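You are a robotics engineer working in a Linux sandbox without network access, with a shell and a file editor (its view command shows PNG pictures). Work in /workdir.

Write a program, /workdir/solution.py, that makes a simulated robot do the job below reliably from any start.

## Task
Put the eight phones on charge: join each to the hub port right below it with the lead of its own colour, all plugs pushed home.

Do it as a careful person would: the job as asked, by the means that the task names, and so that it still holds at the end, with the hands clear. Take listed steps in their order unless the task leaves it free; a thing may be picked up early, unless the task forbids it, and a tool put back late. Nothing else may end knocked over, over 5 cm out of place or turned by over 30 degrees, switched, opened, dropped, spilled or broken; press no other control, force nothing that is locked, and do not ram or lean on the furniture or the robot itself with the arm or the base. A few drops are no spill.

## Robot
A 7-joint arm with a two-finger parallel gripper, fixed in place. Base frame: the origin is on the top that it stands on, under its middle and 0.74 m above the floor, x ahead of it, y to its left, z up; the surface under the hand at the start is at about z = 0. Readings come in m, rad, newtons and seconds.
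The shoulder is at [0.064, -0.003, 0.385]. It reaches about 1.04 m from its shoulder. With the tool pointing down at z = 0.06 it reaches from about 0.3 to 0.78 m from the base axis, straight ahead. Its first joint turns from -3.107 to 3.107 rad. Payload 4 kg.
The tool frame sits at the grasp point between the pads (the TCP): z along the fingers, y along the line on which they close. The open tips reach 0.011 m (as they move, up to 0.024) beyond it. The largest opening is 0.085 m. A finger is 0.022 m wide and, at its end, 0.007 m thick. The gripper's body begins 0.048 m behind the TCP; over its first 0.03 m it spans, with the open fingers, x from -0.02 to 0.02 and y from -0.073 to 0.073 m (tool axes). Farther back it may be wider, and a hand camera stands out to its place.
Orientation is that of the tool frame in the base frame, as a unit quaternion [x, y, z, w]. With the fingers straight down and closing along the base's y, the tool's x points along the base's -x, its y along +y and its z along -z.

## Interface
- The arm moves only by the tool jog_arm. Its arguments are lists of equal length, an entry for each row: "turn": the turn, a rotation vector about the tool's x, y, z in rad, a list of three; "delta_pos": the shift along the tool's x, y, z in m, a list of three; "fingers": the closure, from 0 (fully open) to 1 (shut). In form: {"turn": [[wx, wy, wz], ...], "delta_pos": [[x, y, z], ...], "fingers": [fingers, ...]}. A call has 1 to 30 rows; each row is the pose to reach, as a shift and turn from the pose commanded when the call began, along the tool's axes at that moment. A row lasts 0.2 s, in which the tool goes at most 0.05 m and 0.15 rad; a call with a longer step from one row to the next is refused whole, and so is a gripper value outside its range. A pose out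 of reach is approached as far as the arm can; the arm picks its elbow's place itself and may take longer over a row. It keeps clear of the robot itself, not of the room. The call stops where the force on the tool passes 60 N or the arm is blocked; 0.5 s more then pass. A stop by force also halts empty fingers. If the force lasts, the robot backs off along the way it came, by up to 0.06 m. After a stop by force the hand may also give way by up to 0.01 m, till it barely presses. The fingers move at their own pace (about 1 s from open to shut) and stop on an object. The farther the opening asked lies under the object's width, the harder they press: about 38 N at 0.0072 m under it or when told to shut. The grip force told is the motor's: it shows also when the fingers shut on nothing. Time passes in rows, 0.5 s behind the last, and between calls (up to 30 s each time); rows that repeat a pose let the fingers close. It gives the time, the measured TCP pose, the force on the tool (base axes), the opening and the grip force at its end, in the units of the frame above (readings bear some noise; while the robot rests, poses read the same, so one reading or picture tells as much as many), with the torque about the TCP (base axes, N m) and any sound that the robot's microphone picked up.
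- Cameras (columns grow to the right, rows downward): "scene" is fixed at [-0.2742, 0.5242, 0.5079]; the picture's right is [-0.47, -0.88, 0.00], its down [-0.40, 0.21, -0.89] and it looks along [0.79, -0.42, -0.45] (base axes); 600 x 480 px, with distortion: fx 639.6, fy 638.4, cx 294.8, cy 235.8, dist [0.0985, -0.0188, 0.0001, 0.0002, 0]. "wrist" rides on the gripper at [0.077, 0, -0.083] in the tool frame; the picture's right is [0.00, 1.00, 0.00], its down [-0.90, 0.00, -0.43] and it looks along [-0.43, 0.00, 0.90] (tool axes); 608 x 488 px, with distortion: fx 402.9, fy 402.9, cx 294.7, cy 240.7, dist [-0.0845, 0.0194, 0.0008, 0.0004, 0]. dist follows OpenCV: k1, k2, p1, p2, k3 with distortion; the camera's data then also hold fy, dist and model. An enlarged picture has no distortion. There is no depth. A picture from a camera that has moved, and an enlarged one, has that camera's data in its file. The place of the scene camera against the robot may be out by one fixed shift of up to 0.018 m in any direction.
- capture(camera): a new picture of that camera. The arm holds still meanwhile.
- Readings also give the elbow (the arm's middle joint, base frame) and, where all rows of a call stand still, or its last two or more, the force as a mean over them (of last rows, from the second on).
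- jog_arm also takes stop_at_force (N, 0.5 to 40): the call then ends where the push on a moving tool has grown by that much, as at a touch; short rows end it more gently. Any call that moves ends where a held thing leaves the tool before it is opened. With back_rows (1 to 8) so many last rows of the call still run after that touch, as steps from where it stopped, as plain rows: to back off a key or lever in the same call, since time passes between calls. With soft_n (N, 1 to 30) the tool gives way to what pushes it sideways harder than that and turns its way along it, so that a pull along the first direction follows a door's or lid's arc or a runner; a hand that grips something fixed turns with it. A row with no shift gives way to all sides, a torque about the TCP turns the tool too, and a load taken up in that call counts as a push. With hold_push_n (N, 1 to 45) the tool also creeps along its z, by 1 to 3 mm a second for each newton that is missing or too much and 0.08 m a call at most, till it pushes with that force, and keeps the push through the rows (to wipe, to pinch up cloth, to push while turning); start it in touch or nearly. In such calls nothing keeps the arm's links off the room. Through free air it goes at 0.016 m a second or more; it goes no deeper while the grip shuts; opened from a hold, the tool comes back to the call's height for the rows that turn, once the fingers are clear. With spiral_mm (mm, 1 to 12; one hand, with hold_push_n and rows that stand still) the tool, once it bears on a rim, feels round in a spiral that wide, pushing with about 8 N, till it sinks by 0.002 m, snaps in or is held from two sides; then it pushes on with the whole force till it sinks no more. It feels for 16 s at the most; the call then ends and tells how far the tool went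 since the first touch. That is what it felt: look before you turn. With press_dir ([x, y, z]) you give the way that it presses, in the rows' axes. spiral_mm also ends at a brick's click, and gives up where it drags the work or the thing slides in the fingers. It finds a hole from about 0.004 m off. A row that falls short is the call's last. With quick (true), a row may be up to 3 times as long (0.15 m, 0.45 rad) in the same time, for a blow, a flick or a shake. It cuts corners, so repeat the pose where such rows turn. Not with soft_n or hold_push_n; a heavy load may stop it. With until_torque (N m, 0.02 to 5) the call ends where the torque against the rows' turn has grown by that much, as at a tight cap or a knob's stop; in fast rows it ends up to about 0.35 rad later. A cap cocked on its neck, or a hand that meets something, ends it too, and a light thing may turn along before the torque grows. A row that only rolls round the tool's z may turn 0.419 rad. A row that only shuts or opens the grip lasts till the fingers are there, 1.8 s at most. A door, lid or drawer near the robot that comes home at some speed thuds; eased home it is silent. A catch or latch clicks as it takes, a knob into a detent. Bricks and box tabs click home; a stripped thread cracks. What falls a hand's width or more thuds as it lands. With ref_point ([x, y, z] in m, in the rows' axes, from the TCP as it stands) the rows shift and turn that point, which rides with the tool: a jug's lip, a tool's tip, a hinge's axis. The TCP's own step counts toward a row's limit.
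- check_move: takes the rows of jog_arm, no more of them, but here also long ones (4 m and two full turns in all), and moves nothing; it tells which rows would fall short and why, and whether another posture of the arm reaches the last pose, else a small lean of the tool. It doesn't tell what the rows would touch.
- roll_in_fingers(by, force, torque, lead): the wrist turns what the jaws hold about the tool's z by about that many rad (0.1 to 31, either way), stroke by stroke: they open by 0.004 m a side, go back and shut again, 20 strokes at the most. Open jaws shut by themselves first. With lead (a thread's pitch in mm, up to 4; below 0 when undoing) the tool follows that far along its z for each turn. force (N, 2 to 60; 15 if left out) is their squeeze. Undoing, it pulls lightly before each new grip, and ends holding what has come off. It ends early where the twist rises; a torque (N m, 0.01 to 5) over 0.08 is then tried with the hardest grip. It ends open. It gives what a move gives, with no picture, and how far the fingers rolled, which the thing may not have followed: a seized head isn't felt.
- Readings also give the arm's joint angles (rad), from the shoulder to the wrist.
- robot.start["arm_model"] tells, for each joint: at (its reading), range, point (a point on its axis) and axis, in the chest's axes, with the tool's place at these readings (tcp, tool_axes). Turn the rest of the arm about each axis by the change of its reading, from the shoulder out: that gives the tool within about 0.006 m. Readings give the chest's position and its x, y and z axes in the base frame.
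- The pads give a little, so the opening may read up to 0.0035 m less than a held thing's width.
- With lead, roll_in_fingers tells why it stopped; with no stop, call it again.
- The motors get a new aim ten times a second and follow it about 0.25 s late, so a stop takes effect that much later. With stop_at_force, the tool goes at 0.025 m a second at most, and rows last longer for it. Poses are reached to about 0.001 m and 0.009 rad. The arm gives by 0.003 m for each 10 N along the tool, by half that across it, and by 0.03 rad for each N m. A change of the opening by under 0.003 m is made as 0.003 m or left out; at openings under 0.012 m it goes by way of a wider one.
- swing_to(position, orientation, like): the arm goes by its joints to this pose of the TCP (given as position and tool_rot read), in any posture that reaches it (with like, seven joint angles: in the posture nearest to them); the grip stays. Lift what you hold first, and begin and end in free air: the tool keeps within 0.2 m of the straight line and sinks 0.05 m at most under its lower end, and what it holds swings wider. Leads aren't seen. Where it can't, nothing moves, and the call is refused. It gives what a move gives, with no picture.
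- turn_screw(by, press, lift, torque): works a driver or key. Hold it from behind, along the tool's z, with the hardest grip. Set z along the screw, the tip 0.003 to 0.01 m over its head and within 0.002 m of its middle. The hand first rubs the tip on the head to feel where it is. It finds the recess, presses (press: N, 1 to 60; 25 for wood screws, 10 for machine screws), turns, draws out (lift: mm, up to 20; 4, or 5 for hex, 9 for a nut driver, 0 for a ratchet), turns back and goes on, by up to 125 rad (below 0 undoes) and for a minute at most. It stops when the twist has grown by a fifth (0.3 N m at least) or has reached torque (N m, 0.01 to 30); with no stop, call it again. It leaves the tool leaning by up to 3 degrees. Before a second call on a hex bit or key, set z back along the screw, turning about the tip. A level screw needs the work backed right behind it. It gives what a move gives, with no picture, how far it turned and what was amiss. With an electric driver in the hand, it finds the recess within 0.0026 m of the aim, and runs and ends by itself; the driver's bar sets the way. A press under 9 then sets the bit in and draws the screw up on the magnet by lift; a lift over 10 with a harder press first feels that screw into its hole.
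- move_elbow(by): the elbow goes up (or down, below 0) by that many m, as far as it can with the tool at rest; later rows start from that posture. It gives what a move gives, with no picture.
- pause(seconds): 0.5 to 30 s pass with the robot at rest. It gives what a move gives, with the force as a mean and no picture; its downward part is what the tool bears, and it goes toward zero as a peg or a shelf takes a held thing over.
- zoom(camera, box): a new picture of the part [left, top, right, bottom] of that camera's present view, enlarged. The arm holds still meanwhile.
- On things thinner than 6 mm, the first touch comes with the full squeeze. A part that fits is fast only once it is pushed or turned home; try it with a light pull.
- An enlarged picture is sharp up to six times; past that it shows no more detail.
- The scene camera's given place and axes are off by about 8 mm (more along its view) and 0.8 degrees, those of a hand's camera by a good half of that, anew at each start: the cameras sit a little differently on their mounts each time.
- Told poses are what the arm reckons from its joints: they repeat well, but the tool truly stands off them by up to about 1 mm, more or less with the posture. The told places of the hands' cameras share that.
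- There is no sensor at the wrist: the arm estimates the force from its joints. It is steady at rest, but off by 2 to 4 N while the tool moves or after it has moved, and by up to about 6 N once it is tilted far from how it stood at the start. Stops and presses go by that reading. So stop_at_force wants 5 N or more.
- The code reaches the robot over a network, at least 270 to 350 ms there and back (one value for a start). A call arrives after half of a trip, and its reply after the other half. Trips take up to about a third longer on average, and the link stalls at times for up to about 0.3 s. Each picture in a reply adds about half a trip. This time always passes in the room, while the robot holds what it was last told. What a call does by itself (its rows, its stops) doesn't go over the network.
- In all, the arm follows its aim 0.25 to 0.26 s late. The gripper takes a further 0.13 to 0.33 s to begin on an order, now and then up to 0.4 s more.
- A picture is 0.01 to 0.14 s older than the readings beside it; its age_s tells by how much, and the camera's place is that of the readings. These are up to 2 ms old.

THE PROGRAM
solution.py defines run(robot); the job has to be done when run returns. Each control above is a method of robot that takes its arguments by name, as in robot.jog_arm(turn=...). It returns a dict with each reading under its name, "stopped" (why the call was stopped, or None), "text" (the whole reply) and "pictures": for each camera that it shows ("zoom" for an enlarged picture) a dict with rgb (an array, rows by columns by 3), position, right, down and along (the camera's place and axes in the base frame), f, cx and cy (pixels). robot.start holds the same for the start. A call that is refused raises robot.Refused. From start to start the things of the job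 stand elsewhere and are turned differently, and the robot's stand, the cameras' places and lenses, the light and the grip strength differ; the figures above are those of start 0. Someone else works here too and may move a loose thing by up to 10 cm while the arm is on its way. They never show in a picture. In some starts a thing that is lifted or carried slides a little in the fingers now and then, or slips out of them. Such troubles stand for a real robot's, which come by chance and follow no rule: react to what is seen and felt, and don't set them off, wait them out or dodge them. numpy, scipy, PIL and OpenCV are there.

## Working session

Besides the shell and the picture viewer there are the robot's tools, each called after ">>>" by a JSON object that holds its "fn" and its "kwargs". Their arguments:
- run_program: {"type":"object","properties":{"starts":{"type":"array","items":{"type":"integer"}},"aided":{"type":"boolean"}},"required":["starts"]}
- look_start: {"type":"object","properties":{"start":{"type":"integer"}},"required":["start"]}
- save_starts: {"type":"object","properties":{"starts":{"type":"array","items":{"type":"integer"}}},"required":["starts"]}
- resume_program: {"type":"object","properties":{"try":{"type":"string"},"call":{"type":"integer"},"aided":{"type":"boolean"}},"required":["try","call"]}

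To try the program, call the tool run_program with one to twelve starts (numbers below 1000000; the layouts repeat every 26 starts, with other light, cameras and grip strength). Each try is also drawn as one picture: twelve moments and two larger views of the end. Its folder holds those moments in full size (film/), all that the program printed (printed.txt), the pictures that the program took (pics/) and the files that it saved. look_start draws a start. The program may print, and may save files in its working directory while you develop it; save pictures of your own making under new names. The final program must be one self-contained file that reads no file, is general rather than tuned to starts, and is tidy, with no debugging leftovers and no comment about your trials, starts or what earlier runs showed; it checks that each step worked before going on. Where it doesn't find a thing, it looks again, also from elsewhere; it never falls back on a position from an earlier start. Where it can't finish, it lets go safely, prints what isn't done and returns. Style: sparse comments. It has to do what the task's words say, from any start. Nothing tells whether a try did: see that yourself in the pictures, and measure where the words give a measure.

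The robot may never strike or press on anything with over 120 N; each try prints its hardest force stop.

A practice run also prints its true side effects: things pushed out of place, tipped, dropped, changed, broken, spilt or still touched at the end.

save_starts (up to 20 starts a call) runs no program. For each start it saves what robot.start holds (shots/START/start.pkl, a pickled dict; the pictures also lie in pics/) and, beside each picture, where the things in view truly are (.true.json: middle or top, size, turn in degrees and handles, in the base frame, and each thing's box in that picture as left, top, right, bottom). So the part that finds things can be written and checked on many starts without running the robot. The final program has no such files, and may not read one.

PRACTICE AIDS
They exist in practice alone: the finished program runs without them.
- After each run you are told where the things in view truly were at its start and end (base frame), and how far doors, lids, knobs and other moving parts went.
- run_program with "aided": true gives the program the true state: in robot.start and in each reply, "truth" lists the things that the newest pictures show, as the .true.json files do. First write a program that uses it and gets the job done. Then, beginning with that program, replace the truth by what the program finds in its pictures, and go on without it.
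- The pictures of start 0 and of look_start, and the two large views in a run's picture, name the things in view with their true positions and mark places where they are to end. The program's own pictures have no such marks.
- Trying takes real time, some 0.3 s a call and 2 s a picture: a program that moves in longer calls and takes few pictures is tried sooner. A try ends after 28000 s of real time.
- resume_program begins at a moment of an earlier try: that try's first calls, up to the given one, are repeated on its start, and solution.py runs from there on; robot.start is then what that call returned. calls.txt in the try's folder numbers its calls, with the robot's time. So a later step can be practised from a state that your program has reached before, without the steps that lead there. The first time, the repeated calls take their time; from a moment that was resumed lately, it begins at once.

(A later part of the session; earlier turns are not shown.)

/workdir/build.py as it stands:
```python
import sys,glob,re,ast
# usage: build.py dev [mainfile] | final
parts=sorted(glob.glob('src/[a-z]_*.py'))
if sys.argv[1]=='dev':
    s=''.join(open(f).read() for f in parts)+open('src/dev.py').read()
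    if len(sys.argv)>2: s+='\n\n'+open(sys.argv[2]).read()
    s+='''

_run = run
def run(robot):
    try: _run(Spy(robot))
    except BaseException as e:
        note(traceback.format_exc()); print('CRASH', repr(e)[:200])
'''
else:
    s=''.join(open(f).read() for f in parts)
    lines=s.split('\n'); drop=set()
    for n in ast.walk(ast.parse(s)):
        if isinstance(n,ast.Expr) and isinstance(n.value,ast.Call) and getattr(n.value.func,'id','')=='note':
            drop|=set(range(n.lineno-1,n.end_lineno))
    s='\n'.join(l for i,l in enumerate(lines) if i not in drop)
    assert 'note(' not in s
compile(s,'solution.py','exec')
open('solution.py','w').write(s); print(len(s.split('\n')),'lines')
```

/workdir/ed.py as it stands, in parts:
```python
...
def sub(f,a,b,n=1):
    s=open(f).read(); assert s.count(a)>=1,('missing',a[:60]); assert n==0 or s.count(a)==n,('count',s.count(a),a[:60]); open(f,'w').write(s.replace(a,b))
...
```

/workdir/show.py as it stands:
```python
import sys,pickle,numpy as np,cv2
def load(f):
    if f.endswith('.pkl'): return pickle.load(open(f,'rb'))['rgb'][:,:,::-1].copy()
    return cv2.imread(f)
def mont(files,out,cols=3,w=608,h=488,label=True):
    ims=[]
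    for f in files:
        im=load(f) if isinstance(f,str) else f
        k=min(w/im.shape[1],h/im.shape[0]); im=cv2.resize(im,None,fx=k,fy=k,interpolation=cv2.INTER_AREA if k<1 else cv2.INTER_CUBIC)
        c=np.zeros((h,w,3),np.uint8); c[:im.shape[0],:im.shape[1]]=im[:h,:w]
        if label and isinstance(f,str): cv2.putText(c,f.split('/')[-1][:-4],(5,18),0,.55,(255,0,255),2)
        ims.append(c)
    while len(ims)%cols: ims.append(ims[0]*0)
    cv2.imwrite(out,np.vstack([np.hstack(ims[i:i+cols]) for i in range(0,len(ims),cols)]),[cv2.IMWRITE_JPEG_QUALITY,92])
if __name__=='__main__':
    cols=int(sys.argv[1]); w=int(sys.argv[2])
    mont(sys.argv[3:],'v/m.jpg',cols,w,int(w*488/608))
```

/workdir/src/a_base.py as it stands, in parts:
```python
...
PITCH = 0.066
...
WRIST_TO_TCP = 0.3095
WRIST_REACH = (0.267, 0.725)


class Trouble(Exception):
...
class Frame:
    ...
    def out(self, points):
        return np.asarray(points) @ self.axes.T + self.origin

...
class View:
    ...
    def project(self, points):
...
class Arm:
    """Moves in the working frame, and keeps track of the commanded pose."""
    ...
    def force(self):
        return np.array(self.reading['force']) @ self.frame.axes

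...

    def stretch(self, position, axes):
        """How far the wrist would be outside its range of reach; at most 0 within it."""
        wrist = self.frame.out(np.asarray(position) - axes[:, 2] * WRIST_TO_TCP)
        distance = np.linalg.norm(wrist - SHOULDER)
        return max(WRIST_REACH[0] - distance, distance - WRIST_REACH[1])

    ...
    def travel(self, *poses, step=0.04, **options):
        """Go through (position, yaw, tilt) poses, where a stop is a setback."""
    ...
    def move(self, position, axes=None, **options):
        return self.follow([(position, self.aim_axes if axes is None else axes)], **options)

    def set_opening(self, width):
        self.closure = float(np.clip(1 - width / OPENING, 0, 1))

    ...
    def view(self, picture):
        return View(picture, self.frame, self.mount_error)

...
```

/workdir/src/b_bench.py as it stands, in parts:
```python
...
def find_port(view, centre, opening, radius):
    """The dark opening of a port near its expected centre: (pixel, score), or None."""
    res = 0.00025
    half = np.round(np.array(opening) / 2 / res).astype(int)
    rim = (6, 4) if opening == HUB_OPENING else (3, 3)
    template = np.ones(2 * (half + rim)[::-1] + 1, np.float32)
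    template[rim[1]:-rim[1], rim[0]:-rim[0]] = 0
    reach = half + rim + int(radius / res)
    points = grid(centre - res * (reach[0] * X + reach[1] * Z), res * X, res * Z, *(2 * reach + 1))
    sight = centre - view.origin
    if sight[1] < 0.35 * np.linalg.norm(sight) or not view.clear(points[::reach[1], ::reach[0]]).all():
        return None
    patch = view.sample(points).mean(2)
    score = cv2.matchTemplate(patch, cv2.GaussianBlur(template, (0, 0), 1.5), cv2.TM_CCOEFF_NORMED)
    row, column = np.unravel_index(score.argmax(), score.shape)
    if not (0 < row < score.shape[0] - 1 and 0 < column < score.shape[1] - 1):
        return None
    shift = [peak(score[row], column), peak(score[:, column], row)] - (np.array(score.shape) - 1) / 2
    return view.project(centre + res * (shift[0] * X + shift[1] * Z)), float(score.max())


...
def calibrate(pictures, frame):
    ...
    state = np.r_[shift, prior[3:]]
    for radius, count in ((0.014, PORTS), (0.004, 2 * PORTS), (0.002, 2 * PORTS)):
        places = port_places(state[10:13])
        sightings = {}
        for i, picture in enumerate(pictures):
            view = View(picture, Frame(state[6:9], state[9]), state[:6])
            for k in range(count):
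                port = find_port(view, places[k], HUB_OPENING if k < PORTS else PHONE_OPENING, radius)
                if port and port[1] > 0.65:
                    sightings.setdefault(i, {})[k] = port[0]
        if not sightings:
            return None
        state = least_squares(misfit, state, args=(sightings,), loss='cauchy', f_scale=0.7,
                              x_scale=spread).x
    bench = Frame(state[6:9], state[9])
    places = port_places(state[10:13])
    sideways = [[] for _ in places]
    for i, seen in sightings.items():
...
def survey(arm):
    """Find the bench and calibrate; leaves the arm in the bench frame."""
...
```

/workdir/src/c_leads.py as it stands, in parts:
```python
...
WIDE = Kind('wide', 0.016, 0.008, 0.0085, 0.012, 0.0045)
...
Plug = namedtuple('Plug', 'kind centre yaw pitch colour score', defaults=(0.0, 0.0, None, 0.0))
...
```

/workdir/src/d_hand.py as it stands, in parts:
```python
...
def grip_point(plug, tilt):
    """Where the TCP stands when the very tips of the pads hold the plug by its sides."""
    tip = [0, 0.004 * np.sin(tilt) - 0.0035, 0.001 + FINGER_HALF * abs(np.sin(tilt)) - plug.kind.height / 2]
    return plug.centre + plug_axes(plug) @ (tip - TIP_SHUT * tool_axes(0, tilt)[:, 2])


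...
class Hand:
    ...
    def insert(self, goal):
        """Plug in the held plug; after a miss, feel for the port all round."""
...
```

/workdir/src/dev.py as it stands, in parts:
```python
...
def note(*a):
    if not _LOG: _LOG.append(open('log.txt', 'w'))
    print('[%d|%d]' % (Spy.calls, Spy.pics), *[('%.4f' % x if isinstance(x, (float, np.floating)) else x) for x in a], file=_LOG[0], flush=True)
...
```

```bash
cd /workdir && python3 lg.py 030; cat t15.py; cat lx.sh; cat dv.py
```

```text
030_start6 1295|408  |0: d2 d3 (35 x-3.2 y0.1 z-1.4 t90).* (42 x-2.7 y-0.8 z-1.4 t90).* |1: (55 x-3.1 y1.2 z-1.0 t90).* (62 x-3.0 y-0.8 z-0.9 t90).* |2: d6 (81 x-3.2 y1.2 z-1.6 t90).* (88 x-2.8 y0.7 z-0.7 t91).* |3: (101 x-3.2 y0.8 z-1.6 t91).* (108 x-3.1 y0.3 z-1.2 t90).* |4: d6 d7 (133 x-2.6 y0.9 z-0.1 t90).* (140 x-2.8 y0.8 z-1.0 t89). (141 x-2.4 y0.5 z-1.3 t89).* |5:.*.* |6:..*..* |7: l7.....* [718|209 unplug (array([ 0.0332, -0.0462,  0.0035]), 0.08)] {723|209 ['heard: pop']}.....*.*. [843|237 unplug None] {848|237 ['heard: pop, pop']} l7.....* <976|274 the plug is no longer there> <985|278 the plug is no longer there> <994|282 the plug is no longer there> <1003|286 the plug is no longer there> <1012|290 the plug is no longer there> <1021|294 the plug is no longer there> <1030|298 the plug is no longer there> <1039|302 the plug is no longer there> |0: |1: |2: |3: |4: |5: |6: |7: l7 {1134|354 ['heard: pop']}.....* <1240|383 the plug is no longer there>.*
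030_start7 1196|405  |0: d2.*.* |1: l3 d6.*.* |2: l2.* (142 x-0.1 y0.9 z0.1 t87).* |3: <423|152 the plug is no longer there>.*.* |4: d4 d4 l4 d7.*.* |5:..... <813|279 the plug did not go in>.*.* |6: d6.*.* {1035|359 ['heard: pop']}....* |7:.....*.*
030_start9 753|246  |0: d2.*.* |1: d3 d6.*.* |2:.*.* |3:.*.* |4: d7.*.* |5:.*.* |6:.*.* |7: [579|181 unplug None] <583|181 the plug is not square in the > [592|185 unplug (array([ 0.1319, -0.0325,  0.004 ]), -1.77)] <596|185 the plug is not square in the > [605|189 unplug (array([ 0.1323, -0.0326,  0.004 ]), -1.77)] <609|189 the plug is not square in the > [620|194 unplug None] <624|194 the plug is not square in the > [635|199 unplug None] <639|199 the plug is not square in the > [650|204 unplug None] <654|204 the plug is not square in the >..*
030_start10 833|285  |0: d2 l3 l0.*.* |1:.*.* |2: d6.*.* |3: l7.*.* |4: l6.*.* |5:.*.* |6:.*.* |7:.*.*
030_start13 786|238  |0: l2.*.* |1: d3.*.* |2: d6 l6.*.* |3:.*.* |4: d7 (133 x-0.1 y-0.1 z0.7 t94).*.* |5:.* [505|156 unplug (array([ 0.0177, -0.0173,  0.0035]), 0.39)] {510|156 ['heard: pop']}. [554|169 press].*.* |6:.*.....* |7:.*.*
030_start14 1023|402  |0: l2 d3.*.* |1:.*.* |2: d6.*.* |3:.*.* |4: l7.*.* |5:.*.* |6:.*.* |7:.* <689|227 the plug is no longer there> <698|231 the plug is no longer there> <707|235 the plug is no longer there> <716|239 the plug is no longer there> <725|243 the plug is no longer there> <734|247 the plug is no longer there> <743|251 the plug is no longer there> <754|256 the plug is no longer there> |0: |1: |2: |3: |4: |5: |6: |7: <811|292 the plug is no longer there> <820|296 the plug is no longer there> <829|300 the plug is no longer there> <838|304 the plug is no longer there> <847|308 the plug is no longer there> <856|312 the plug is no longer there> <865|316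 the plug is no longer there> <874|320 the plug is no longer there> |0: |1: |2: |3: |4: |5: |6: |7: <931|356 the plug is no longer there> <940|360 the plug is no longer there> <949|364 the plug is no longer there> <958|368 the plug is no longer there> <967|372 the plug is no longer there> <976|376 the plug is no longer there> <985|380 the plug is no longer there> <994|384 the plug is no longer there>
030_start15 2024|801  |0: d2 d0 l0 d3.*.* |1: d6.* [241|76 unplug (array([-0.0238, -0.033 ,  0.0035]), 1.13)] {246|76 ['heard: pop']}~ l1 d7.*.* |2: l2.*.* |3:.*.* |4:.*.* |5:.*.* |6:.*.* |7: [790|255 unplug None] <794|255 the plug is not square in the >... l7 <923|300 the lead is no longer there> l7 <966|320 the lead is no longer there> l7~ <1012|340 stopped in row 4: the force on> l7 <1057|360 the lead is no longer there> l7 <1101|380 the lead is no longer there> l7 <1145|400 the lead is no longer there> l7 <1188|420 the lead is no longer there> |0: |1: |2: |3: |4: |5: |6: |7: l7 <1279|472 the lead is no longer there> l7~ <1324|492 stopped in row 4: the force on> l7~ <1371|512 stopped in row 4: the force on> l7~ <1418|532 stopped in row 4: the force on> l7 <1462|552 the lead is no longer there> l7 <1506|572 the lead is no longer there> l7 l7 <1598|610 the lead is no longer there> l7 l7 <1689|648 the lead is no longer there> |0: |1: |2: |3: |4: |5: |6: |7: l7 l7 <1803|706 the lead is no longer there> l7 <1846|726 the lead is no longer there> l7 l7 <1936|764 the lead is no longer there> l7
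   ValueError: zero-size array to reduction operation minimum which has no identity
030_start16 732|248  |0: l2 d3.*.* |1: d6.*.* |2:.*.* |3: d7.*.* |4:.*.* |5:.*.* |6:.*.* |7:.*.*
from dv import *
import re
pl=port_places(np.zeros(3)); A={}
for d in sorted(glob.glob('runs/030_*')):
    L=open(d+'/log.txt').read().split('\n'); pend=[]; k=0; out=[]; kind=None; first=False
    for l in L:
        m=re.match(r'\[(\d+)\|(\d+)\] +(\S+) *(.*)',l)
        if not m: continue
        n=int(m[2]); w=m[4].split()
        if m[3]=='standoff': pend.append((n,w[0],float(w[1])))
        if m[3]=='inspect':
            for n,kd,s in pend:
                j=int(w[0]); v=V(d+'/p%03d.pkl'%n); r=find_port(v,pl[j+8*(kd=='small')],HUB_OPENING if kd=='wide' else PHONE_OPENING,0.003)
                A.setdefault((kd,j==7,s>0.595),[]).append(round(r[1],2) if r else 0)
            pend=[]
        if m[3]=='===': k=int(w[1])
        if m[3]=='grip': kind=w[0]; first=True
        if m[3]=='before' and first:
            first=False; v=V(d+'/p%03d.pkl'%n); v.picture['fingers']=(9,0,0); c=pl[k+8*(kind=='small')]
            r=find_port(v,c,HUB_OPENING if kind=='wide' else PHONE_OPENING,0.003)
            if r:
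                J=np.array([v.project(c+0.001*a)-v.project(c) for a in (X,Z)]).T; e=np.linalg.solve(J,r[0]-v.project(c)); out.append('%d%s %.2f(%.1f,%.1f)'%(k,kind[0],r[1],*e))
            else: out.append('%d%s -'%(k,kind[0]))
    print(d[9:],' '.join(out))
for key,v in sorted(A.items()): print(key,len(v),sorted(v)[:4],sorted(v)[-4:])
#!/bin/bash
# lx.sh run from to
awk -F'[[|]' -v a=$2 -v b=$3 '$2>=a && $2<=b' runs/$1/log.txt | grep -v "scan\|shift\|before *$\|standoff" | sed 's/np.float64//g; s/\([0-9]\.[0-9]\)000/\1/g' | cut -c1-${4:-150} | awk '$2=="push"{printf "%s/%s%s ", $4,$5,($7==""?"":"("$7$8")"); p=1; next} {if(p)print ""; p=0; print}'
import pickle,glob,sys,numpy as np,cv2,time
from show import mont
np.set_printoptions(precision=4,suppress=True,linewidth=200)
for f in sorted(glob.glob('/workdir/src/[a-z]_*.py')): exec(compile(open(f).read(),f,'exec'))
def note(*a): print(*a)
def P(f):
    p=pickle.load(open(f,'rb'))
    if 'png' in p: p['rgb']=cv2.imdecode(p.pop('png'),1)[:,:,::-1].copy()
    return p
def V(f):
    p=P(f); return View(p,Frame(*p['frame']),p['mount'])
def bgr(im): return np.clip(im,0,255).astype(np.uint8)[:,:,::-1].copy()
SC=[]
NAMES='red yellow blue white green purple orange black'.split()
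def palette_of(run):
    al=sorted(glob.glob(run+'/p0*.pkl'))[:40]
    i=[j for j,f in enumerate(al) if np.abs(pickle.load(open(f,'rb'))['mount']).max()>0][0]; last=P(al[i])
    return Palette(phone_colours([View(P(f),Frame(*last['frame']),last['mount']) for f in al[i-10:i]],port_places(np.zeros(3))[8:]))
def draw(tm,leads,k=1.0):
    im=cv2.resize(bgr(tm.rgb),None,fx=k,fy=k)
    px=lambda p: np.round((tm.pixels(p)+.5)*k).astype(np.int32)
    for l in leads.values():
        for q,v in zip(px(l.cable),l.shown): cv2.circle(im,tuple(q),1,(255,255,0) if v>.4 else (255,0,255),-1)
        for p in l.plugs.values():
            R=turn_z(p.yaw); w=p.kind.width/2
            cv2.polylines(im,[px(p.centre+np.array([[-w,-.011,0],[w,-.011,0],[w,.011,0],[0,.02,0],[-w,.011,0]])@R.T)],True,(255,0,255) if p.kind is WIDE else (255,255,0),1)
    im=im[::-1].copy()
    for j,l in leads.items():
        for p in l.plugs.values():
            q=px(p.centre); cv2.putText(im,'%s%.0f'%('RYBWGPOK'[j],p.score*100),(q[0]-14,im.shape[0]-q[1]-int(22*k)),0,.4,(0,0,0),1)
    return im
```

```bash
cd /workdir && grep -n -A200 "=== port 5" runs/030_start7/log.txt | cut -c1-220 | head -150
```

```text
192:[717|252] === port 5 1177.7000
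193-[719|253] standoff wide 0.2800 0.2000 [1.   0.25 0.  ]
194-[720|254] standoff small 0.4000 0.3200 [ 0. -1.  0.]
195-[720|254] inspect 5 [-1000, -1000]
196-[732|259] scan {5: 2, 6: 2, 7: 1} map259
197-[756|271] scan {5: 2, 6: 2, 7: 2} map271
198-[761|274] close 5 wide [ 0.1262 -0.0463  0.0043] yaw 6 pitch 2 score 0.76 0.95 no truth
199-[764|274] grip wide 0.0160 tilt 0.25 strain 0.014 [-2.6988 -1.0031  0.7   ] [-1.1136 -0.1119  0.7706] [ 0.3  1.5 -0.3  0.3  0.   1.2 -1.8]
200-[770|275] before no truth
201-[771|275]   push -0.0020 3.9000 6.2000 False
202-[772|275]   push 0.0020 8.7000 5.5000 False
203-[773|275]   push 0.0055 12.5000 5.1000 False
204-[774|275]   push 0.0090 16.8000 5.0000 False
205-[775|275]   push 0.0120 20.8000 5.0000 False
206-[776|275]   push 0.0150 24.7000 4.7000 False
207-[781|276] before no truth
208-[782|276]   push -0.0020 6.8000 5.6000 False
209-[783|276]   push 0.0020 10.6000 5.2000 False
210-[784|276]   push 0.0055 11.4000 3.6000 False
211-[785|276]   push 0.0090 14.6000 3.1000 False
212-[786|276]   push 0.0120 18.8000 3.0000 False
213-[787|276]   push 0.0150 22.6000 2.7000 False
214-[792|277] before no truth
215-[793|277]   push -0.0020 8.2000 7.6000 False
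216-[794|277]   push 0.0020 11.9000 7.5000 False
217-[795|277]   push 0.0055 16.0000 7.3000 False
218-[800|278] before no truth
219-[801|278]   push -0.0020 8.0000 7.6000 False
220-[802|278]   push 0.0020 11.9000 7.5000 False
221-[803|278]   push 0.0055 17.1000 7.3000 False
222-[808|279] before no truth
223-[809|279]   push -0.0020 6.4000 7.5000 False
224-[810|279]   push 0.0020 10.1000 7.4000 False
225-[811|279]   push 0.0055 15.0000 7.2000 False
226-[813|279] SETBACK 5 the plug did not go in
227-[819|280] standoff wide 0.3200 0.2200 [-1. -7.  0.]
228-[820|281] standoff small 0.4100 0.3300 [ 0.   -0.75  0.  ]
229-[820|281] inspect 5 [-1000, -1000]
230-[832|286] scan {5: 2, 6: 2, 7: 1} map286
231-[856|298] scan {5: 2, 6: 2, 7: 2} map298
232-[861|301] close 5 wide [-0.0036 -0.0523  0.0059] yaw -5 pitch 11 score 0.72 0.90 no truth
233-[864|301] grip wide 0.0160 tilt 0.15 strain -0.081 [-1.4013  1.0984  0.9   ] [0.0024 0.5977 0.8504] [ 0.5  1.2 -0.1  1.   0.1  0.9 -2.2]
234-[868|302] before no truth
235-[869|302]   push -0.0020 8.8000 7.6000 False
236-[870|302]   push 0.0020 11.3000 5.9000 False
237-[871|302]   push 0.0055 12.1000 4.1000 False
238-[872|302]   push 0.0090 16.6000 2.9000 False
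239-[873|302]   ! jog_arm None ['heard: snap']
240-[873|302]   push 0.0120 14.9000 -0.8000 True
241-[874|302]   push 0.0150 18.2000 -1.0000 True
242-[879|303] standoff wide 0.9600 0.4400 [0.25 0.   0.  ]
243-[880|304] standoff small 0.4000 0.3200 [ 0.75 -1.25  0.  ]
244-[880|304] inspect 5 [np.float64(-0.0), -1000]
245-[887|308] close 5 small [ 0.0895 -0.0714  0.0035] yaw -44 pitch 0 score 0.77 1.00 no truth
246-[890|308] grip small 0.0121 tilt 0.15 strain -0.057 [0.1971 2.5002 0.8   ] [ 0.0257 -0.0981  0.1863] [ 0.4  1.3 -0.   0.9 -0.1  0.9 -2.7]
247-[894|309] before no truth
248-[895|309]   push -0.0020 8.3000 5.0000 False
249-[896|309]   push 0.0020 12.0000 3.9000 False
250-[897|309]   push 0.0055 14.0000 2.7000 False
251-[898|309]   ! jog_arm None ['heard: snap']
252-[898|309]   push 0.0090 15.0000 -0.8000 True
253-[903|310] standoff wide 0.9600 0.4400 [0.25 0.25 0.  ]
254-[904|311] standoff small 1.0700 0.4900 [-0.25  1.    0.  ]
255-[904|311] inspect 5 [np.float64(-0.3), np.float64(-1.0)]
256-[904|311] === port 6 1444.6000
257-[906|312] standoff wide 0.2700 0.1800 [0.75 0.25 0.  ]
258-[907|313] standoff small 0.4300 0.3400 [ 0.25 -1.    0.  ]
259-[907|313] inspect 6 [-1000, -1000]
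260-[919|318] scan {6: 2, 7: 1} map318
261-[943|330] scan {6: 2, 7: 2} map330
262-[943|330] park 6 drag 6 [ 0.2088 -0.3048  0.002 ] [ 0.2  -0.39  0.  ] 0.0000
263-[946|331] shift 0.6244 0.1101
264-[949|331] grip cable 0.0020 tilt 0.15 strain -0.194 [-1.0001  0.0988  1.6   ] [0.7033 0.1033 0.286 ] [-0.3  1.1 -0.7  1.8  1.2  0.9  0.3]
265-[965|336] scan {6: 2, 7: 1} map336
266-[989|348] scan {6: 2, 7: 2} map348
267-[994|351] close 6 wide [-0.236  -0.2916  0.004 ] yaw 12 pitch -0 score 0.77 1.10 no truth
268-[997|351] grip wide 0.0160 tilt 0.15 strain -0.144 [-1.2997 -0.3015  0.5   ] [-0.2766 -0.4443  0.1834] [-0.2  0.9 -0.2  2.   0.2  0.3 -1.6]
269-[1003|352] before no truth
270-[1004|352]   push -0.0020 6.6000 6.6000 False
271-[1005|352]   push 0.0020 11.4000 6.1000 False
272-[1006|352]   push 0.0055 12.6000 4.1000 False
273-[1007|352]   ! jog_arm None ['heard: snap']
274-[1007|352]   push 0.0090 14.6000 -0.8000 True
275-[1008|352]   push 0.0120 15.6000 -0.8000 True
276-[1013|353] standoff wide 1.0900 0.4800 [0.25 0.25 0.  ]
277-[1014|354] standoff small 0.4200 0.3400 [-0.5  1.   0. ]
278-[1014|354] inspect 6 [np.float64(-0.3), -1000]
279-[1021|358] close 6 small [ 0.0734 -0.0827  0.0037] yaw -44 pitch -1 score 0.78 1.04 no truth
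280-[1024|358] grip small 0.0121 tilt 0.30 strain -0.061 [0.899 0.901 0.1  ] [ 0.1858 -0.1164  0.0517] [ 0.2  1.3 -0.2  0.9 -0.   0.7 -2.6]
281-[1028|359] before no truth
282-[1029|359]   push -0.0020 4.6000 5.7000 False
283-[1030|359]   push 0.0020 9.7000 5.5000 False
284-[1031|359]   push 0.0055 15.3000 5.3000 False
285-[1032|359]   ! jog_arm None ['heard: snap']
286-[1035|359]   ! jog_arm None ['heard: pop']
287-[1036|360] before no truth
288-[1037|360]   push -0.0020 7.6000 6.6000 False
289-[1038|360]   push 0.0020 11.6000 6.2000 False
290-[1039|360]   push 0.0055 15.1000 6.2000 False
291-[1044|361] before no truth
292-[1045|361]   push -0.0020 7.3000 6.5000 False
293-[1046|361]   push 0.0020 11.6000 6.4000 False
294-[1047|361]   push 0.0055 15.5000 6.2000 False
295-[1052|362] before no truth
296-[1053|362]   push -0.0020 6.4000 6.3000 False
297-[1054|362]   push 0.0020 12.9000 6.3000 False
298-[1055|362]   push 0.0055 17.1000 6.1000 False
299-[1060|363] before no truth
300-[1061|363]   push -0.0020 6.7000 5.8000 False
301-[1062|363]   push 0.0020 9.2000 4.3000 False
302-[1063|363]   push 0.0055 11.7000 2.8000 False
303-[1064|363]   ! jog_arm None ['heard: snap']
304-[1064|363]   push 0.0090 12.4000 -0.1000 True
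305-[1065|363]   push 0.0120 16.8000 -0.3000 True
306-[1070|364] standoff wide 1.0800 0.4700 [0.25 0.5  0.  ]
307-[1071|365] standoff small 1.2000 0.5100 [0. 1. 0.]
308-[1071|365] inspect 6 [np.float64(-0.5), np.float64(-1.0)]
309-[1071|365] === port 7 1695.4000
310-[1073|366] standoff wide 0.3100 0.2100 [1.  0.5 0. ]
311-[1074|367] standoff small 0.5500 0.3900 [ 0.25 -1.    0.  ]
312-[1074|367] inspect 7 [-1000, -1000]
313-[1086|372] scan {7: 2} map372
314-[1091|375] close 7 wide [-0.07   -0.2708  0.0043] yaw 10 pitch -1 score 0.68 1.02 no truth
315-[1094|375] grip wide 0.0160 tilt 0.40 strain -0.066 [-0.9991 -0.8012 -1.7   ] [ 0.2626 -0.2969 -0.1205] [-0.3  1.3 -0.4  0.9  0.   1.  -1.3]
316-[1100|376] before no truth
317-[1101|376]   push -0.0020 7.9000 8.6000 False
318-[1102|376]   push 0.0020 11.7000 8.6000 False
319-[1103|376]   push 0.0055 16.5000 8.4000 False
320-[1108|377] before no truth
321-[1109|377]   push -0.0020 9.2000 7.0000 False
322-[1110|377]   push 0.0020 12.8000 6.5000 False
323-[1111|377]   push 0.0055 16.5000 4.9000 False
324-[1112|377]   push 0.0090 19.4000 4.0000 False
325-[1113|377]   push 0.0120 22.5000 3.7000 False
326-[1118|378] before no truth
327-[1119|378]   push -0.0020 6.3000 8.9000 False
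328-[1120|378]   push 0.0020 11.3000 8.8000 False
329-[1121|378]   push 0.0055 14.4000 8.7000 False
330-[1122|378]   push 0.0090 18.6000 8.6000 False
331-[1127|379] before no truth
332-[1128|379]   push -0.0020 6.2000 8.9000 False
333-[1129|379]   push 0.0020 10.3000 8.8000 False
334-[1130|379]   push 0.0055 16.7000 8.7000 False
335-[1135|380] before no truth
336-[1136|380]   push -0.0020 9.3000 6.8000 False
337-[1137|380]   push 0.0020 9.4000 5.3000 False
338-[1138|380]   push 0.0055 13.3000 4.1000 False
339-[1139|380]   push 0.0090 18.1000 3.8000 False
340-[1140|380]   ! jog_arm None ['heard: snap']
341-[1140|380]   push 0.0120 17.7000 -0.3000 True
```

```bash
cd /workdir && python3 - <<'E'
import pickle
s=pickle.load(open('shots/0/start.pkl','rb'))
print(s.keys()); print(s['arm_model'])
E
cat > x31.py <<'E'
def run(robot):
    arm = Arm(robot)
    survey(arm)
    arm.set_opening(0)
    data = []
    for k, tilt in ((0, 0.15), (3, 0.15), (5, 0.15), (7, 0.15), (7, 0.45)):
        p = Plug(WIDE, np.array([k * PITCH + 0.02, -0.0085, 0.032]))
        g = grip_point(p, tilt)
        arm.travel((np.append(arm.aim[:2], 0.15), 0.0, tilt))
        arm.travel((g - 0.02 * Y + 0.1 * Z, 0.0, tilt), (g - 0.01 * Y, 0.0, tilt))
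        arm.travel((g - 0.005 * Y, 0.0, tilt), hold=2)
        arm.travel((g - 0.005 * Y, 0.0, tilt), hold=2)
        for d in ([0, -4, 0], [0, 0, 0], [0, 4, 0], [0, 8, 0], [0, 12, 0], [-2, 12, 0], [-4, 12, 0], [-6, 12, 0], [-4, 12, 1.5], [-4, 12, -1.5], [-2, 6, 0], [0, 0, 0], [0, -5, 0]):
            arm.move(g + np.array(d) / 1000, step=0.003, hold=3, loaded=True)
            rot = Rotation.from_matrix(arm.axes @ arm.aim_axes.T).as_rotvec()
            data.append((k, tilt, d, arm.frame.out(arm.aim), arm.frame.axes @ arm.aim_axes, {a: b for a, b in arm.reading.items() if a != 'pictures'}))
            note(k, tilt, d, (arm.position - arm.aim) * 1000, rot * 1000, arm.force)
        arm.move(g - 0.02 * Y)
    pickle.dump((robot.start['arm_model'], data), open('comp.pkl', 'wb'))
E
python3 build.py dev x31.py
```

```text
dict_keys(['stopped', 'text', 'clock', 'position', 'tool_rot', 'force', 'moment', 'gripper_width', 'gripper_force', 'joint angles', 'elbow', 'chest position', 'chest axes', 'pictures', 'arm_model'])
{'at': [0.98698, 0.60877, -0.13701, 1.4769, 0.08936, 1.06133, 1.99666], 'range': [[-3.05433, 3.05433], [-2.19911, 2.19911], [-3.05433, 3.05433], [0.03491, 2.53073], [-3.05433, 3.05433], [-2.04204, 2.04204], [-3.05433, 3.05433]], 'point': [[0.06, 0.0, -0.1283], [0.0645, -0.003, 0.0], [0.1361, 0.0939, 0.1726], [0.1968, 0.1972, 0.3457], [0.2666, 0.3657, 0.2447], [0.3048, 0.45, 0.1931], [0.3046, 0.4501, 0.0256]], 'axis': [[0.0, 0.0, 1.0], [-0.8344, 0.5512, 0.0], [-0.3152, -0.4771, -0.8204], [-0.8883, 0.4526, 0.0781], [-0.3621, -0.7947, 0.4871], [-0.91, 0.4147, 0.0001], [-0.0001, -0.0006, 1.0]], 'slides': [False, False, False, False, False, False, False], 'tcp': [0.3046, 0.4502, -0.1164], 'tool_axes': [[-1.0, 0.0017, -0.0001], [0.0017, 1.0, 0.0006], [0.0001, 0.0006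, -1.0]]}
1432 lines
```

>>> {"fn": "run_program", "kwargs": {"starts": [0]}}

```text
start 0: the program ran to its end; ended at 204 s after 114 calls; force stops 0; side effects: none; picture: runs/031_start0/film.png
truly, at the start (base frame, m): red charging lead middle [0.296, 0.216, 0.002]; wide red plug middle [0.287, 0.287, 0.004], turned -6.0 degrees; small red plug middle [0.321, 0.282, 0.004], turned -6.0 degrees; yellow charging lead middle [0.517, 0.221, 0.002]; wide yellow plug middle [0.5, 0.291, 0.004], turned 0.0 degrees; small yellow plug middle [0.534, 0.29, 0.004], turned 0.0 degrees; blue charging lead middle [0.253, 0.135, 0.002]; wide blue plug middle [0.225, 0.202, 0.004], turned 9.0 degrees; small blue plug middle [0.259, 0.206, 0.004], turned 9.0 degrees; white charging lead middle [0.376, 0.222, 0.002]; wide white plug middle [0.359, 0.292, 0.004], turned 0.0 degrees; small white plug middle [0.393, 0.291, 0.004], turned 0.0 degrees; green charging lead middle [0.621, 0.154, 0.003]; wide green plug middle [0.639, 0.225, 0.004], turned -28.0 degrees; small green plug middle [0.668, 0.207, 0.004], turned -28.0 degrees; purple charging lead middle [0.675, 0.236, 0.002]
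truly, at the end (base frame, m): red charging lead middle [0.296, 0.216, 0.002]; wide red plug middle [0.287, 0.287, 0.004], turned -6.0 degrees; small red plug middle [0.321, 0.282, 0.004], turned -6.0 degrees; yellow charging lead middle [0.517, 0.221, 0.002]; wide yellow plug middle [0.5, 0.291, 0.004], turned 0.0 degrees; small yellow plug middle [0.534, 0.29, 0.004], turned 0.0 degrees; blue charging lead middle [0.253, 0.135, 0.002]; wide blue plug middle [0.225, 0.202, 0.004], turned 9.0 degrees; small blue plug middle [0.259, 0.206, 0.004], turned 9.0 degrees; white charging lead middle [0.376, 0.222, 0.002]; wide white plug middle [0.359, 0.292, 0.004], turned 0.0 degrees; small white plug middle [0.393, 0.291, 0.004], turned 0.0 degrees; green charging lead middle [0.621, 0.154, 0.003]; wide green plug middle [0.639, 0.225, 0.004], turned -28.0 degrees; small green plug middle [0.668, 0.207, 0.004], turned -28.0 degrees; purple charging lead middle [0.675, 0.236, 0.002]
```

```bash
cd /workdir && tail -66 runs/031_start0/log.txt | sed 's/  */ /g' | python3 -c "
import sys,re
for l in sys.stdin: print(re.sub(r'(\d\.\d)\d+',r'\1',l.split(']',1)[1]).rstrip())"; python3 -c "
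import pickle
m,d=pickle.load(open('runs/031_start0/comp.pkl','rb')); print(d[5][5]['text'])"
```

```text
 calib [ 0.0 -0.0 -0.0 -0.0 0.0 0.0 0.2 0.3 0. -0.0 -0. -0.0 0. ] [2, 5, 5, 7, 6, 5, 4, 2, 2, 3, 3, 5, 3, 5, 4, 2] [ 0.1 -0.0 0.0 -0.0 -0.0 0.1 0.0 -0.0 0.0 0.0 0.0 -0.0 0.0 -0.1 0.0 -0.0] 0.1 0.1
 0 0.1 [0, -4, 0] [ 0.1 -0.0 -0.0] [-1.9 2.0 0.2] [-1.8 0.0 1.6 ]
 0 0.1 [0, 0, 0] [0.0 0.1 0.0] [-1.9 2.0 0.2] [-2.5 -0.3 0.1 ]
 0 0.1 [0, 4, 0] [ 0.3 -3.2 0.0] [-7.6 5.0 -2.3] [-1.4 -7.9 2.1 ]
 0 0.1 [0, 8, 0] [ 0.1 -7.1 0.0] [-13.2 -0.5 -2.7] [ 0.0 -11.5 4.9 ]
 0 0.1 [0, 12, 0] [ 0.2 -10.9 0.1] [-21.7 2.2 -2.5] [ -0.6 -17.5 7.3 ]
 0 0.1 [-2, 12, 0] [ 2.1 -10.9 0.1] [-21.8 -0.2 -7.0] [ 2.5 -17.8 6.8 ]
 0 0.1 [-4, 12, 0] [ 3.9 -10.9 0.1] [-21.7 -5.5 -11.6] [ 5.4 -18.8 6. ]
 0 0.1 [-6, 12, 0] [ 5.8 -10.9 0.0] [-20.4 -9.7 -13.3] [ 7.0 -18.3 5.5 ]
 0 0.1 [-4, 12, 1.5] [ 3.8 -10.9 -1.3] [-21.7 -5.5 -11.6] [ 5.8 -18.1 3.7 ]
 0 0.1 [-4, 12, -1.5] [ 3.8 -11.0 1.5] [-18.9 -5.5 -11.6] [ 4.8 -19.8 10.6 ]
 0 0.1 [-2, 6, 0] [ 1.9 -5.2 -0.0] [-9.0 -4.7 -3.0] [ 1.4 -9.2 3.4 ]
 0 0.1 [0, 0, 0] [ 0.0 0.4 -0.2] [ 0.8 -3.8 2.6] [-1.6 -0.3 1. ]
 0 0.1 [0, -5, 0] [ 0.0 0.4 -0.2] [ 0.8 -3.8 2.6] [-0.9 2.2 0. ]
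 3 0.1 [0, -4, 0] [-0.0 0.0 -0.4] [-0.0 -1.6 -3.9] [-3.0 0.1 0.3 ]
 3 0.1 [0, 0, 0] [-0.3 0.1 -0.2] [-0.0 -1.6 -3.9] [-0.1 -1.2 -0.2 ]
 3 0.1 [0, 4, 0] [ 0.4 -3.2 0.1] [-5.5 1.3 -5.2] [-1.4 -6.9 2.1 ]
 3 0.1 [0, 8, 0] [ 0.4 -7.0 0.2] [-9.8 3.0 -9.3] [ -1.7 -11.8 3.9 ]
 3 0.1 [0, 12, 0] [ 0.5 -10.8 0.2] [-16.9 10.1 -8.7] [ -2.3 -17.2 5.7 ]
 3 0.1 [-2, 12, 0] [ 2.5 -10.9 0.2] [-18.3 5.8 -9.1] [ -0.6 -16.4 4.9 ]
 3 0.1 [-4, 12, 0] [ 4.3 -10.9 0.2] [-15.5 3.2 -12.1] [ 1.8 -15.9 3.7 ]
 3 0.1 [-6, 12, 0] [ 6.2 -10.9 0.2] [-15.5 -2.1 -15.3] [ 4.6 -15.8 2.6 ]
 3 0.1 [-4, 12, 1.5] [ 4.3 -10.9 -1.2] [-18.3 0.4 -12.3] [ 2.5 -15.5 1.7 ]
 3 0.1 [-4, 12, -1.5] [ 4.3 -10.9 1.7] [-15.5 0.2 -9.5] [ 1.2 -16.5 5.5 ]
 3 0.1 [-2, 6, 0] [ 2.3 -5.1 0.0] [-7.0 2.8 -6.5 ] [ 0.4 -8.4 1.7 ]
 3 0.1 [0, 0, 0] [ 0.5 0.6 -0.0] [ 2.9 3.9 -2.1 ] [-0.6 -1.3 -0.2 ]
 3 0.1 [0, -5, 0] [-0.0 0.6 -0.2] [ 2.9 3.9 -2.1 ] [-0.6 0.3 0.4 ]
 5 0.1 [0, -4, 0] [ 0.3 0.2 -0.3] [-1.0 1.3 -3.7] [-1.3 -2.0 1.3 ]
 5 0.1 [0, 0, 0] [ 0.0 -0.0 -0.3] [-1.0 1.3 -3.7] [-0.6 -0.6 0.2 ]
 5 0.1 [0, 4, 0] [ 0.2 -2.9 0.1] [-5.2 2.7 -3.6] [-1.1 -5.4 0.6 ]
 5 0.1 [0, 8, 0] [ 0.2 -6.8 0.1] [-13.7 5.5 -3.4] [-2.1 -9.6 2.1 ]
 5 0.1 [0, 12, 0] [ 0.3 -10.6 0.2] [-20.7 7.2 -6.1] [ -5.7 -15.1 5. ]
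 5 0.1 [-2, 12, 0] [ 2.2 -10.6 0.2] [-17.9 4.6 -9.2] [ -2.3 -14.2 3.3 ]
 5 0.1 [-4, 12, 0] [ 4.0 -10.7 0.1] [-15.1 -0.8 -12.4 ] [ 0.9 -12.8 1.1 ]
 5 0.1 [-6, 12, 0] [ 5.9 -10.7 0.1] [-13.7 -7.8 -12.9] [ 3.6 -12.0 -0.1 ]
 5 0.1 [-4, 12, 1.5] [ 4.0 -10.7 -1.3] [-17.9 -3.6 -12.6 ] [ 1.3 -12.2 -0.3 ]
 5 0.1 [-4, 12, -1.5] [ 4.0 -10.7 1.6] [-15.1 -1.0 -9.6] [ -0.0 -13.4 3. ]
 5 0.1 [-2, 6, 0] [ 2.1 -4.9 0.0] [-6.5 -1.3 -5.3] [-0.7 -6.9 0.4 ]
 5 0.1 [0, 0, 0] [ 0.1 0.8 -0.1] [ 0.5 -0.1 -2.4] [-3.1 -1.4 -0.3 ]
 5 0.1 [0, -5, 0] [ 0.4 0.0 -0.1] [ 1.9 -1.5 -2.5] [-1.3 1.4 1.3 ]
 7 0.1 [0, -4, 0] [ 0.3 -0.2 0.3] [ 4.3 -0.1 -2.4] [-1.8 -0.6 0.6 ]
 7 0.1 [0, 0, 0] [ 0.3 -0.2 0.2] [ 2.5 3.4 -2.4] [-2.4 -2.0 -0.4 ]
 7 0.1 [0, 4, 0] [ 0.3 -3.2 -0.2] [-5.4 0.8 -4.6] [-3.2 -4.9 0.5 ]
 7 0.1 [0, 8, 0] [ 0.3 -7.1 -0.2] [-12.8 7.1 -4.5] [-5.9 -8.7 2.1 ]
 7 0.1 [0, 12, 0] [ 0.7 -10.9 -0.4] [-19.0 9.2 -3.3] [ -7.3 -14.2 5.3 ]
 7 0.1 [-2, 12, 0] [ 2.5 -11.0 -0.4] [-20.3 5.0 -5.0] [ -4.0 -12.0 4. ]
 7 0.1 [-4, 12, 0] [ 4.3 -11.0 -0.4] [-17.5 -0.3 -8.3] [ -0.4 -10.4 2.5 ]
 7 0.1 [-6, 12, 0] [ 5.7 -11.0 -0.3] [-20.3 -5.9 -8.8] [ 3.9 -9.4 1.4 ]
 7 0.1 [-4, 12, 1.5] [ 3.8 -11.0 -1.8] [-18.9 -1.7 -8.4] [ 1.7 -9.7 1.4 ]
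 7 0.1 [-4, 12, -1.5] [ 3.8 -11.0 1.1] [-19.0 1.0 -6.8] [ -2.2 -11.2 4.8 ]
 7 0.1 [-2, 6, 0] [ 1.9 -5.2 -0.4] [-10.5 0.6 -2.4] [-1.4 -5.3 2.3 ]
 7 0.1 [0, 0, 0] [ 0.2 -0.4 0.3] [-1.9 0.5 -0.9] [-1.7 0.8 -0.9 ]
 7 0.1 [0, -5, 0] [-0.0 0.2 0.1] [-1.9 3.3 -0.7] [-2.3 0.7 0.2 ]
 7 0.4 [0, -4, 0] [-0.2 0.3 -0.2] [-0.5 -0.3 -2.0] [-2.3 0.3 1.2 ]
 7 0.4 [0, 0, 0] [-0.0 -0.1 0.2] [-0.5 -0.3 -2.0] [-1.6 -1.4 0.3 ]
 7 0.4 [0, 4, 0] [ 0.7 -3.2 0.7] [-4.7 1.0 -1.7] [-3.1 -3.5 2.8 ]
 7 0.4 [0, 8, 0] [ 0.8 -7.1 0.7] [-10.5 1.3 -3.0] [-4.4 -8.2 3.4 ]
 7 0.4 [0, 12, 0] [ 1.0 -11.0 0.7] [-15.0 3.0 -4.1] [ -6.3 -12.6 4.7 ]
 7 0.4 [-2, 12, 0] [ 2.8 -11.0 0.7] [-15.0 -1.8 -8.1] [ -2.3 -10.5 3.4 ]
 7 0.4 [-4, 12, 0] [ 4.7 -11.0 0.7] [-16.3 -3.1 -8.4] [ -1.2 -10.6 2.9 ]
 7 0.4 [-6, 12, 0] [ 6.5 -11.0 0.7] [-16.3 -8.0 -12.5] [ 4.0 -9.8 1.7 ]
 7 0.4 [-4, 12, 1.5] [ 4.6 -11.0 -0.7] [-18.0 -4.2 -10.1] [ 0.3 -10.8 1.8 ]
 7 0.4 [-4, 12, -1.5] [ 4.7 -11.0 2.1] [-13.6 -5.9 -9.1] [ -2.2 -12.4 5.9 ]
 7 0.4 [-2, 6, 0] [ 2.5 -5.1 0.5] [-7.8 -4.1 -4.3] [ 0.2 -4.8 0.7 ]
 7 0.4 [0, 0, 0] [-0.1 -0.1 -0.0] [-1.9 0.4 1.0 ] [-4.2 -0.0 1.8 ]
 7 0.4 [0, -5, 0] [-0.1 0.1 0.6] [-1.6 0.1 2.4] [-3.2 1.2 -1.6 ]
clock: 62.5
position: [0.2677, 0.3379, 0.0544]
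tool_rot: [-0.703, 0.709, 0.045, 0.045]
force: [2.5, -17.9, 6.8]
mean force: [2.44, -17.95, 6.78]
moment: [-0.36, -0.27, -0.02]
gripper_width: 0.0
gripper_force: 30.2
joint angles: [0.915, 0.826, -0.063, 2.142, -0.358, 0.075, -2.18]
elbow: [0.2531, 0.2421, 0.6701]
joints allow a turn about the tool's z of: [1.92, -6.283]
chest position: [-0.0001, 0.0, 0.3847]
chest axes: [[1.0, 0.0, 0.0001], [0.0, 1.0, 0.0001], [-0.0001, -0.0001, 1.0]]
```

```bash
cd /workdir && cat > t16.py <<'E'
from dv import *
m,D=pickle.load(open('runs/031_start0/comp.pkl','rb'))
def jac(q,pt):
    R=np.eye(3); t=np.array([0,0,.3847]); cols=[]
    for a,p,ax,qq in zip(m['at'],m['point'],m['axis'],q):
        P_=R@p+t; A=R@ax; cols.append(np.r_[np.cross(A,pt-P_),A])
        r=Rotation.from_rotvec(A*(qq-a)).as_matrix(); R=r@R; t=r@(t-P_)+P_
    return np.array(cols).T
rows=[]
for k,tilt,d,aim,axes,r in D:
    A=Rotation.from_quat(r['tool_rot']).as_matrix(); pos=np.array(r['position']); F=np.array(r.get('mean force',r['force']))
    J=jac(r['joint angles'],pos); Jt=jac(r['joint angles'],pos+A[:,2]*.02)
    dx=np.r_[pos-aim,Rotation.from_matrix(A@axes.T).as_rotvec()]
    rows.append((k,tilt,d,J,Jt,F,dx))
F0={}
for k,tilt,d,J,Jt,F,dx in rows:
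    if d[1]<=0: F0.setdefault((k,tilt),[]).append(F)
def res(c):
    C=np.repeat(c[:2],[4,3]) if len(c)==2 else c
    return np.array([((J*C)@Jt[:3].T@(F-np.mean(F0[k,tilt],0))-dx)*[1,1,1,.1,.1,.1] for k,tilt,d,J,Jt,F,dx in rows if d[1]>0])*1000
for n in (2,7):
    s=least_squares(lambda c:res(c).ravel(),np.ones(n)*1e-3,x_scale=1e-3); print(1/s.x,np.sqrt((res(s.x)**2).mean(0)))
    C=np.repeat(s.x,[4,3]) if n==2 else s.x
    for k,tilt,d,J,Jt,F,dx in rows:
        if d==[0,0,0]: print(k,tilt,((J*C)@Jt[1]*1000*10))
# direct: least squares of force vs displacement per site
for key in F0:
    R=[(dx[:3]*1000,F-np.mean(F0[key],0)) for k,tilt,d,J,Jt,F,dx in rows if (k,tilt)==key and d[1]>0]
    a,b=map(np.array,zip(*R)); K=np.linalg.lstsq(a,b,rcond=None)[0].T; print(key,np.linalg.inv(K)[:,1]*10)
E
python3 t16.py
```

```text
[822.8298 440.0984] [0.875  0.8618 1.6937 0.4892 0.3982 0.2094]
0 0.15 [ 1.6683  6.1995  2.0982 11.5551 -7.041   3.7519]
0 0.15 [ 1.6514  6.1854  2.1032 11.5135 -7.0095  3.815 ]
3 0.15 [-0.3676  7.1373  2.4226  9.9001 -4.5205  5.2244]
3 0.15 [-0.3998  7.117   2.4194  9.8552 -4.4538  5.2425]
5 0.15 [-1.6483  8.9305  2.5518 11.4321 -2.5535  5.6803]
5 0.15 [-1.6583  8.9263  2.5589 11.4201 -2.5451  5.6951]
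7 0.15 [-2.2555  9.8691  2.5485 12.6912 -1.5097  6.9705]
7 0.15 [-2.2824 10.0159  2.5865 12.7247 -1.4811  6.8968]
7 0.45 [-2.7113  9.4302  2.6353 10.7724  0.553   6.3595]
7 0.45 [-2.7023  9.4309  2.642  10.7958  0.5509  6.3232]
[ 751.3097 7285.3583  771.4229  872.1497  795.951   327.84     -3.4689] [0.7196 0.8448 1.4731 0.5973 0.3249 0.1835]
0 0.15 [ 1.1062  5.6573  0.9847  9.9617 -5.8221  2.7891]
0 0.15 [ 1.0856  5.6318  0.986   9.8935 -5.8474  3.3081]
3 0.15 [-1.0072  6.9674  1.258   8.631  -3.9452  8.6579]
3 0.15 [-1.0418  6.9414  1.253   8.5643 -3.204   4.3133]
5 0.15 [-2.1652  8.7963  1.3317  9.6872 -2.2236  7.932 ]
5 0.15 [-2.1798  8.7898  1.3339  9.6654 -2.081   7.1358]
7 0.15 [-2.5092  9.5613  1.2785  9.9666 -1.5251  6.5831]
7 0.15 [-2.572   9.7368  1.318  10.0183 -1.8126  9.0338]
7 0.45 [-3.1914  9.4301  1.7241  8.721   1.8219  5.6282]
7 0.45 [-3.1803  9.4273  1.728   8.7298  0.3494  8.6396]
(0, 0.15) [0.988  6.6491 1.7409]
(3, 0.15) [-0.1579  7.0169  2.69  ]
(5, 0.15) [-1.2993  8.4059  1.7043]
(7, 0.15) [-0.925   9.6259  3.7473]
(7, 0.45) [-1.6221 10.3697  2.0503]
```

```bash
cd /workdir
python3 - <<'E'
import pickle,glob,numpy as np
A=[]
for f in glob.glob('shots/*/start.pkl'):
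    s=pickle.load(open(f,'rb')); A.append(np.r_[s['chest position'],s['arm_model']['point'][0],np.array(s['chest axes'])[2]])
A=np.array(A); print(len(A),A.min(0),A.max(0))
E
cat ed.py
python3 - <<'E'
import sys; sys.path.insert(0,'/workdir')
from ed import *
f='src/a_base.py'
sub(f,"WRIST_REACH = (0.267, 0.725)\n","WRIST_REACH = (0.267, 0.725)\nJOINT_STIFFNESS = np.array([820.0] * 4 + [440.0] * 3)\n")
sub(f,"""    def stretch(self, position, axes):""",'''    def give(self, force):
        """How far beyond the tool the aim has to lie for the arm to exert that force."""
        model, reading = self.robot.start['arm_model'], self.reading
        turn, shift, levers = np.eye(3), np.array(reading['chest position']), np.zeros((7, 3))
        for i, angle in enumerate(np.subtract(reading['joint angles'], model['at'])):
            point, axis = turn @ model['point'][i] + shift, turn @ model['axis'][i]
            levers[i] = np.cross(axis, reading['position'] - point) @ self.frame.axes
            step = Rotation.from_rotvec(angle * axis).as_matrix()
            turn, shift = step @ turn, step @ (shift - point) + point
        return (levers @ force / JOINT_STIFFNESS) @ levers

    def stretch(self, position, axes):''')
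f='src/b_bench.py'
sub(f,'"""The dark opening of a port near its expected centre: (pixel, score), or None."""','"""The dark opening of a port near its expected centre, as a point of that face; or None."""')
sub(f,"""    if not (0 < row < score.shape[0] - 1 and 0 < column < score.shape[1] - 1):
        return None""","""    note('port', round(float(score.max()), 2)) if radius == 0.003 else 0
    if score.max() < 0.65 or not (0 < row < score.shape[0] - 1 and 0 < column < score.shape[1] - 1):
        return None""")
sub(f,"    return view.project(centre + res * (shift[0] * X + shift[1] * Z)), float(score.max())","    return centre + res * (shift[0] * X + shift[1] * Z)")
sub(f,"""                if port and port[1] > 0.65:
                    sightings.setdefault(i, {})[k] = port[0]""","""                if port is not None:
                    sightings.setdefault(i, {})[k] = view.project(port)""")
E
grep -n "note('port'" src/b_bench.py
```

```text
66 [-2.000e-04 -2.000e-04  3.846e-01  6.000e-02  0.000e+00 -1.283e-01
  0.000e+00  0.000e+00  1.000e+00] [ 2.000e-04  2.000e-04  3.850e-01  6.000e-02  0.000e+00 -1.283e-01
  0.000e+00  0.000e+00  1.000e+00]
import re
def sub(f,a,b,n=1):
    s=open(f).read(); assert s.count(a)>=1,('missing',a[:60]); assert n==0 or s.count(a)==n,('count',s.count(a),a[:60]); open(f,'w').write(s.replace(a,b))
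def between(f,a,b,new):
    s=open(f).read(); i=s.index(a); j=len(s) if b is None else s.index(b,i+1); open(f,'w').write(s[:i]+new+s[j:])
65:    note('port', round(float(score.max()), 2)) if radius == 0.003 else 0
```

```bash
cd /workdir && grep -n "before" runs/030_start6/log.txt | sed -n '1p;2p;14p;20p;30p' ; grep -n "SETBACK" runs/030_start14/log.txt | head -2;  grep -n "SETBACK" runs/030_start6/log.txt | head -1; cat sh.py; ./lx.sh 030_start14 672 690
```

```text
19:[97|35] before TRUE[-3.2  0.1 -1.4] dyaw -0 tilt 90
31:[122|42] before TRUE[-2.7 -0.8 -1.4] dyaw -0 tilt 90
214:[564|174] before no truth
265:[687|204] before no truth
356:[928|266] before no truth
247:[689|227] SETBACK 7 the plug is no longer there
251:[698|231] SETBACK 7 the plug is no longer there
383:[976|274] SETBACK 7 the plug is no longer there
import sys
from dv import *
cols=int(sys.argv[1]); w=int(sys.argv[2]); ims=[]
for f in sys.argv[3:]:
    im=bgr(P(f)['rgb']) if f.endswith('.pkl') else cv2.imread(f)
    cv2.putText(im,f.split('/')[-1][:-4],(5,22),0,.8,(255,0,255),2); ims.append(im)
mont(ims,'v/m.jpg',cols,w,int(w*ims[0].shape[0]/ims[0].shape[1]))
[673|223] before no truth
2.3/5.5 5.9/5.3 11.4/4.8 14.7/2.6 
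[678|223]   ! jog_arm None ['heard: snap']
12.0/-1.9 16.0/-2.0 
[685|225] inspect 7 [(-0.8), -1000]
[689|227] SETBACK 7 the plug is no longer there
```

```bash
cd /workdir && sed -i "/note('port', round/d" src/b_bench.py && python3 sh.py 3 520 runs/030_start14/p223.pkl runs/030_start14/p226.pkl runs/030_start14/p227.pkl runs/030_start6/p272.pkl runs/030_start6/p273.pkl runs/030_start6/p274.pkl
```

```text
(no output)
```

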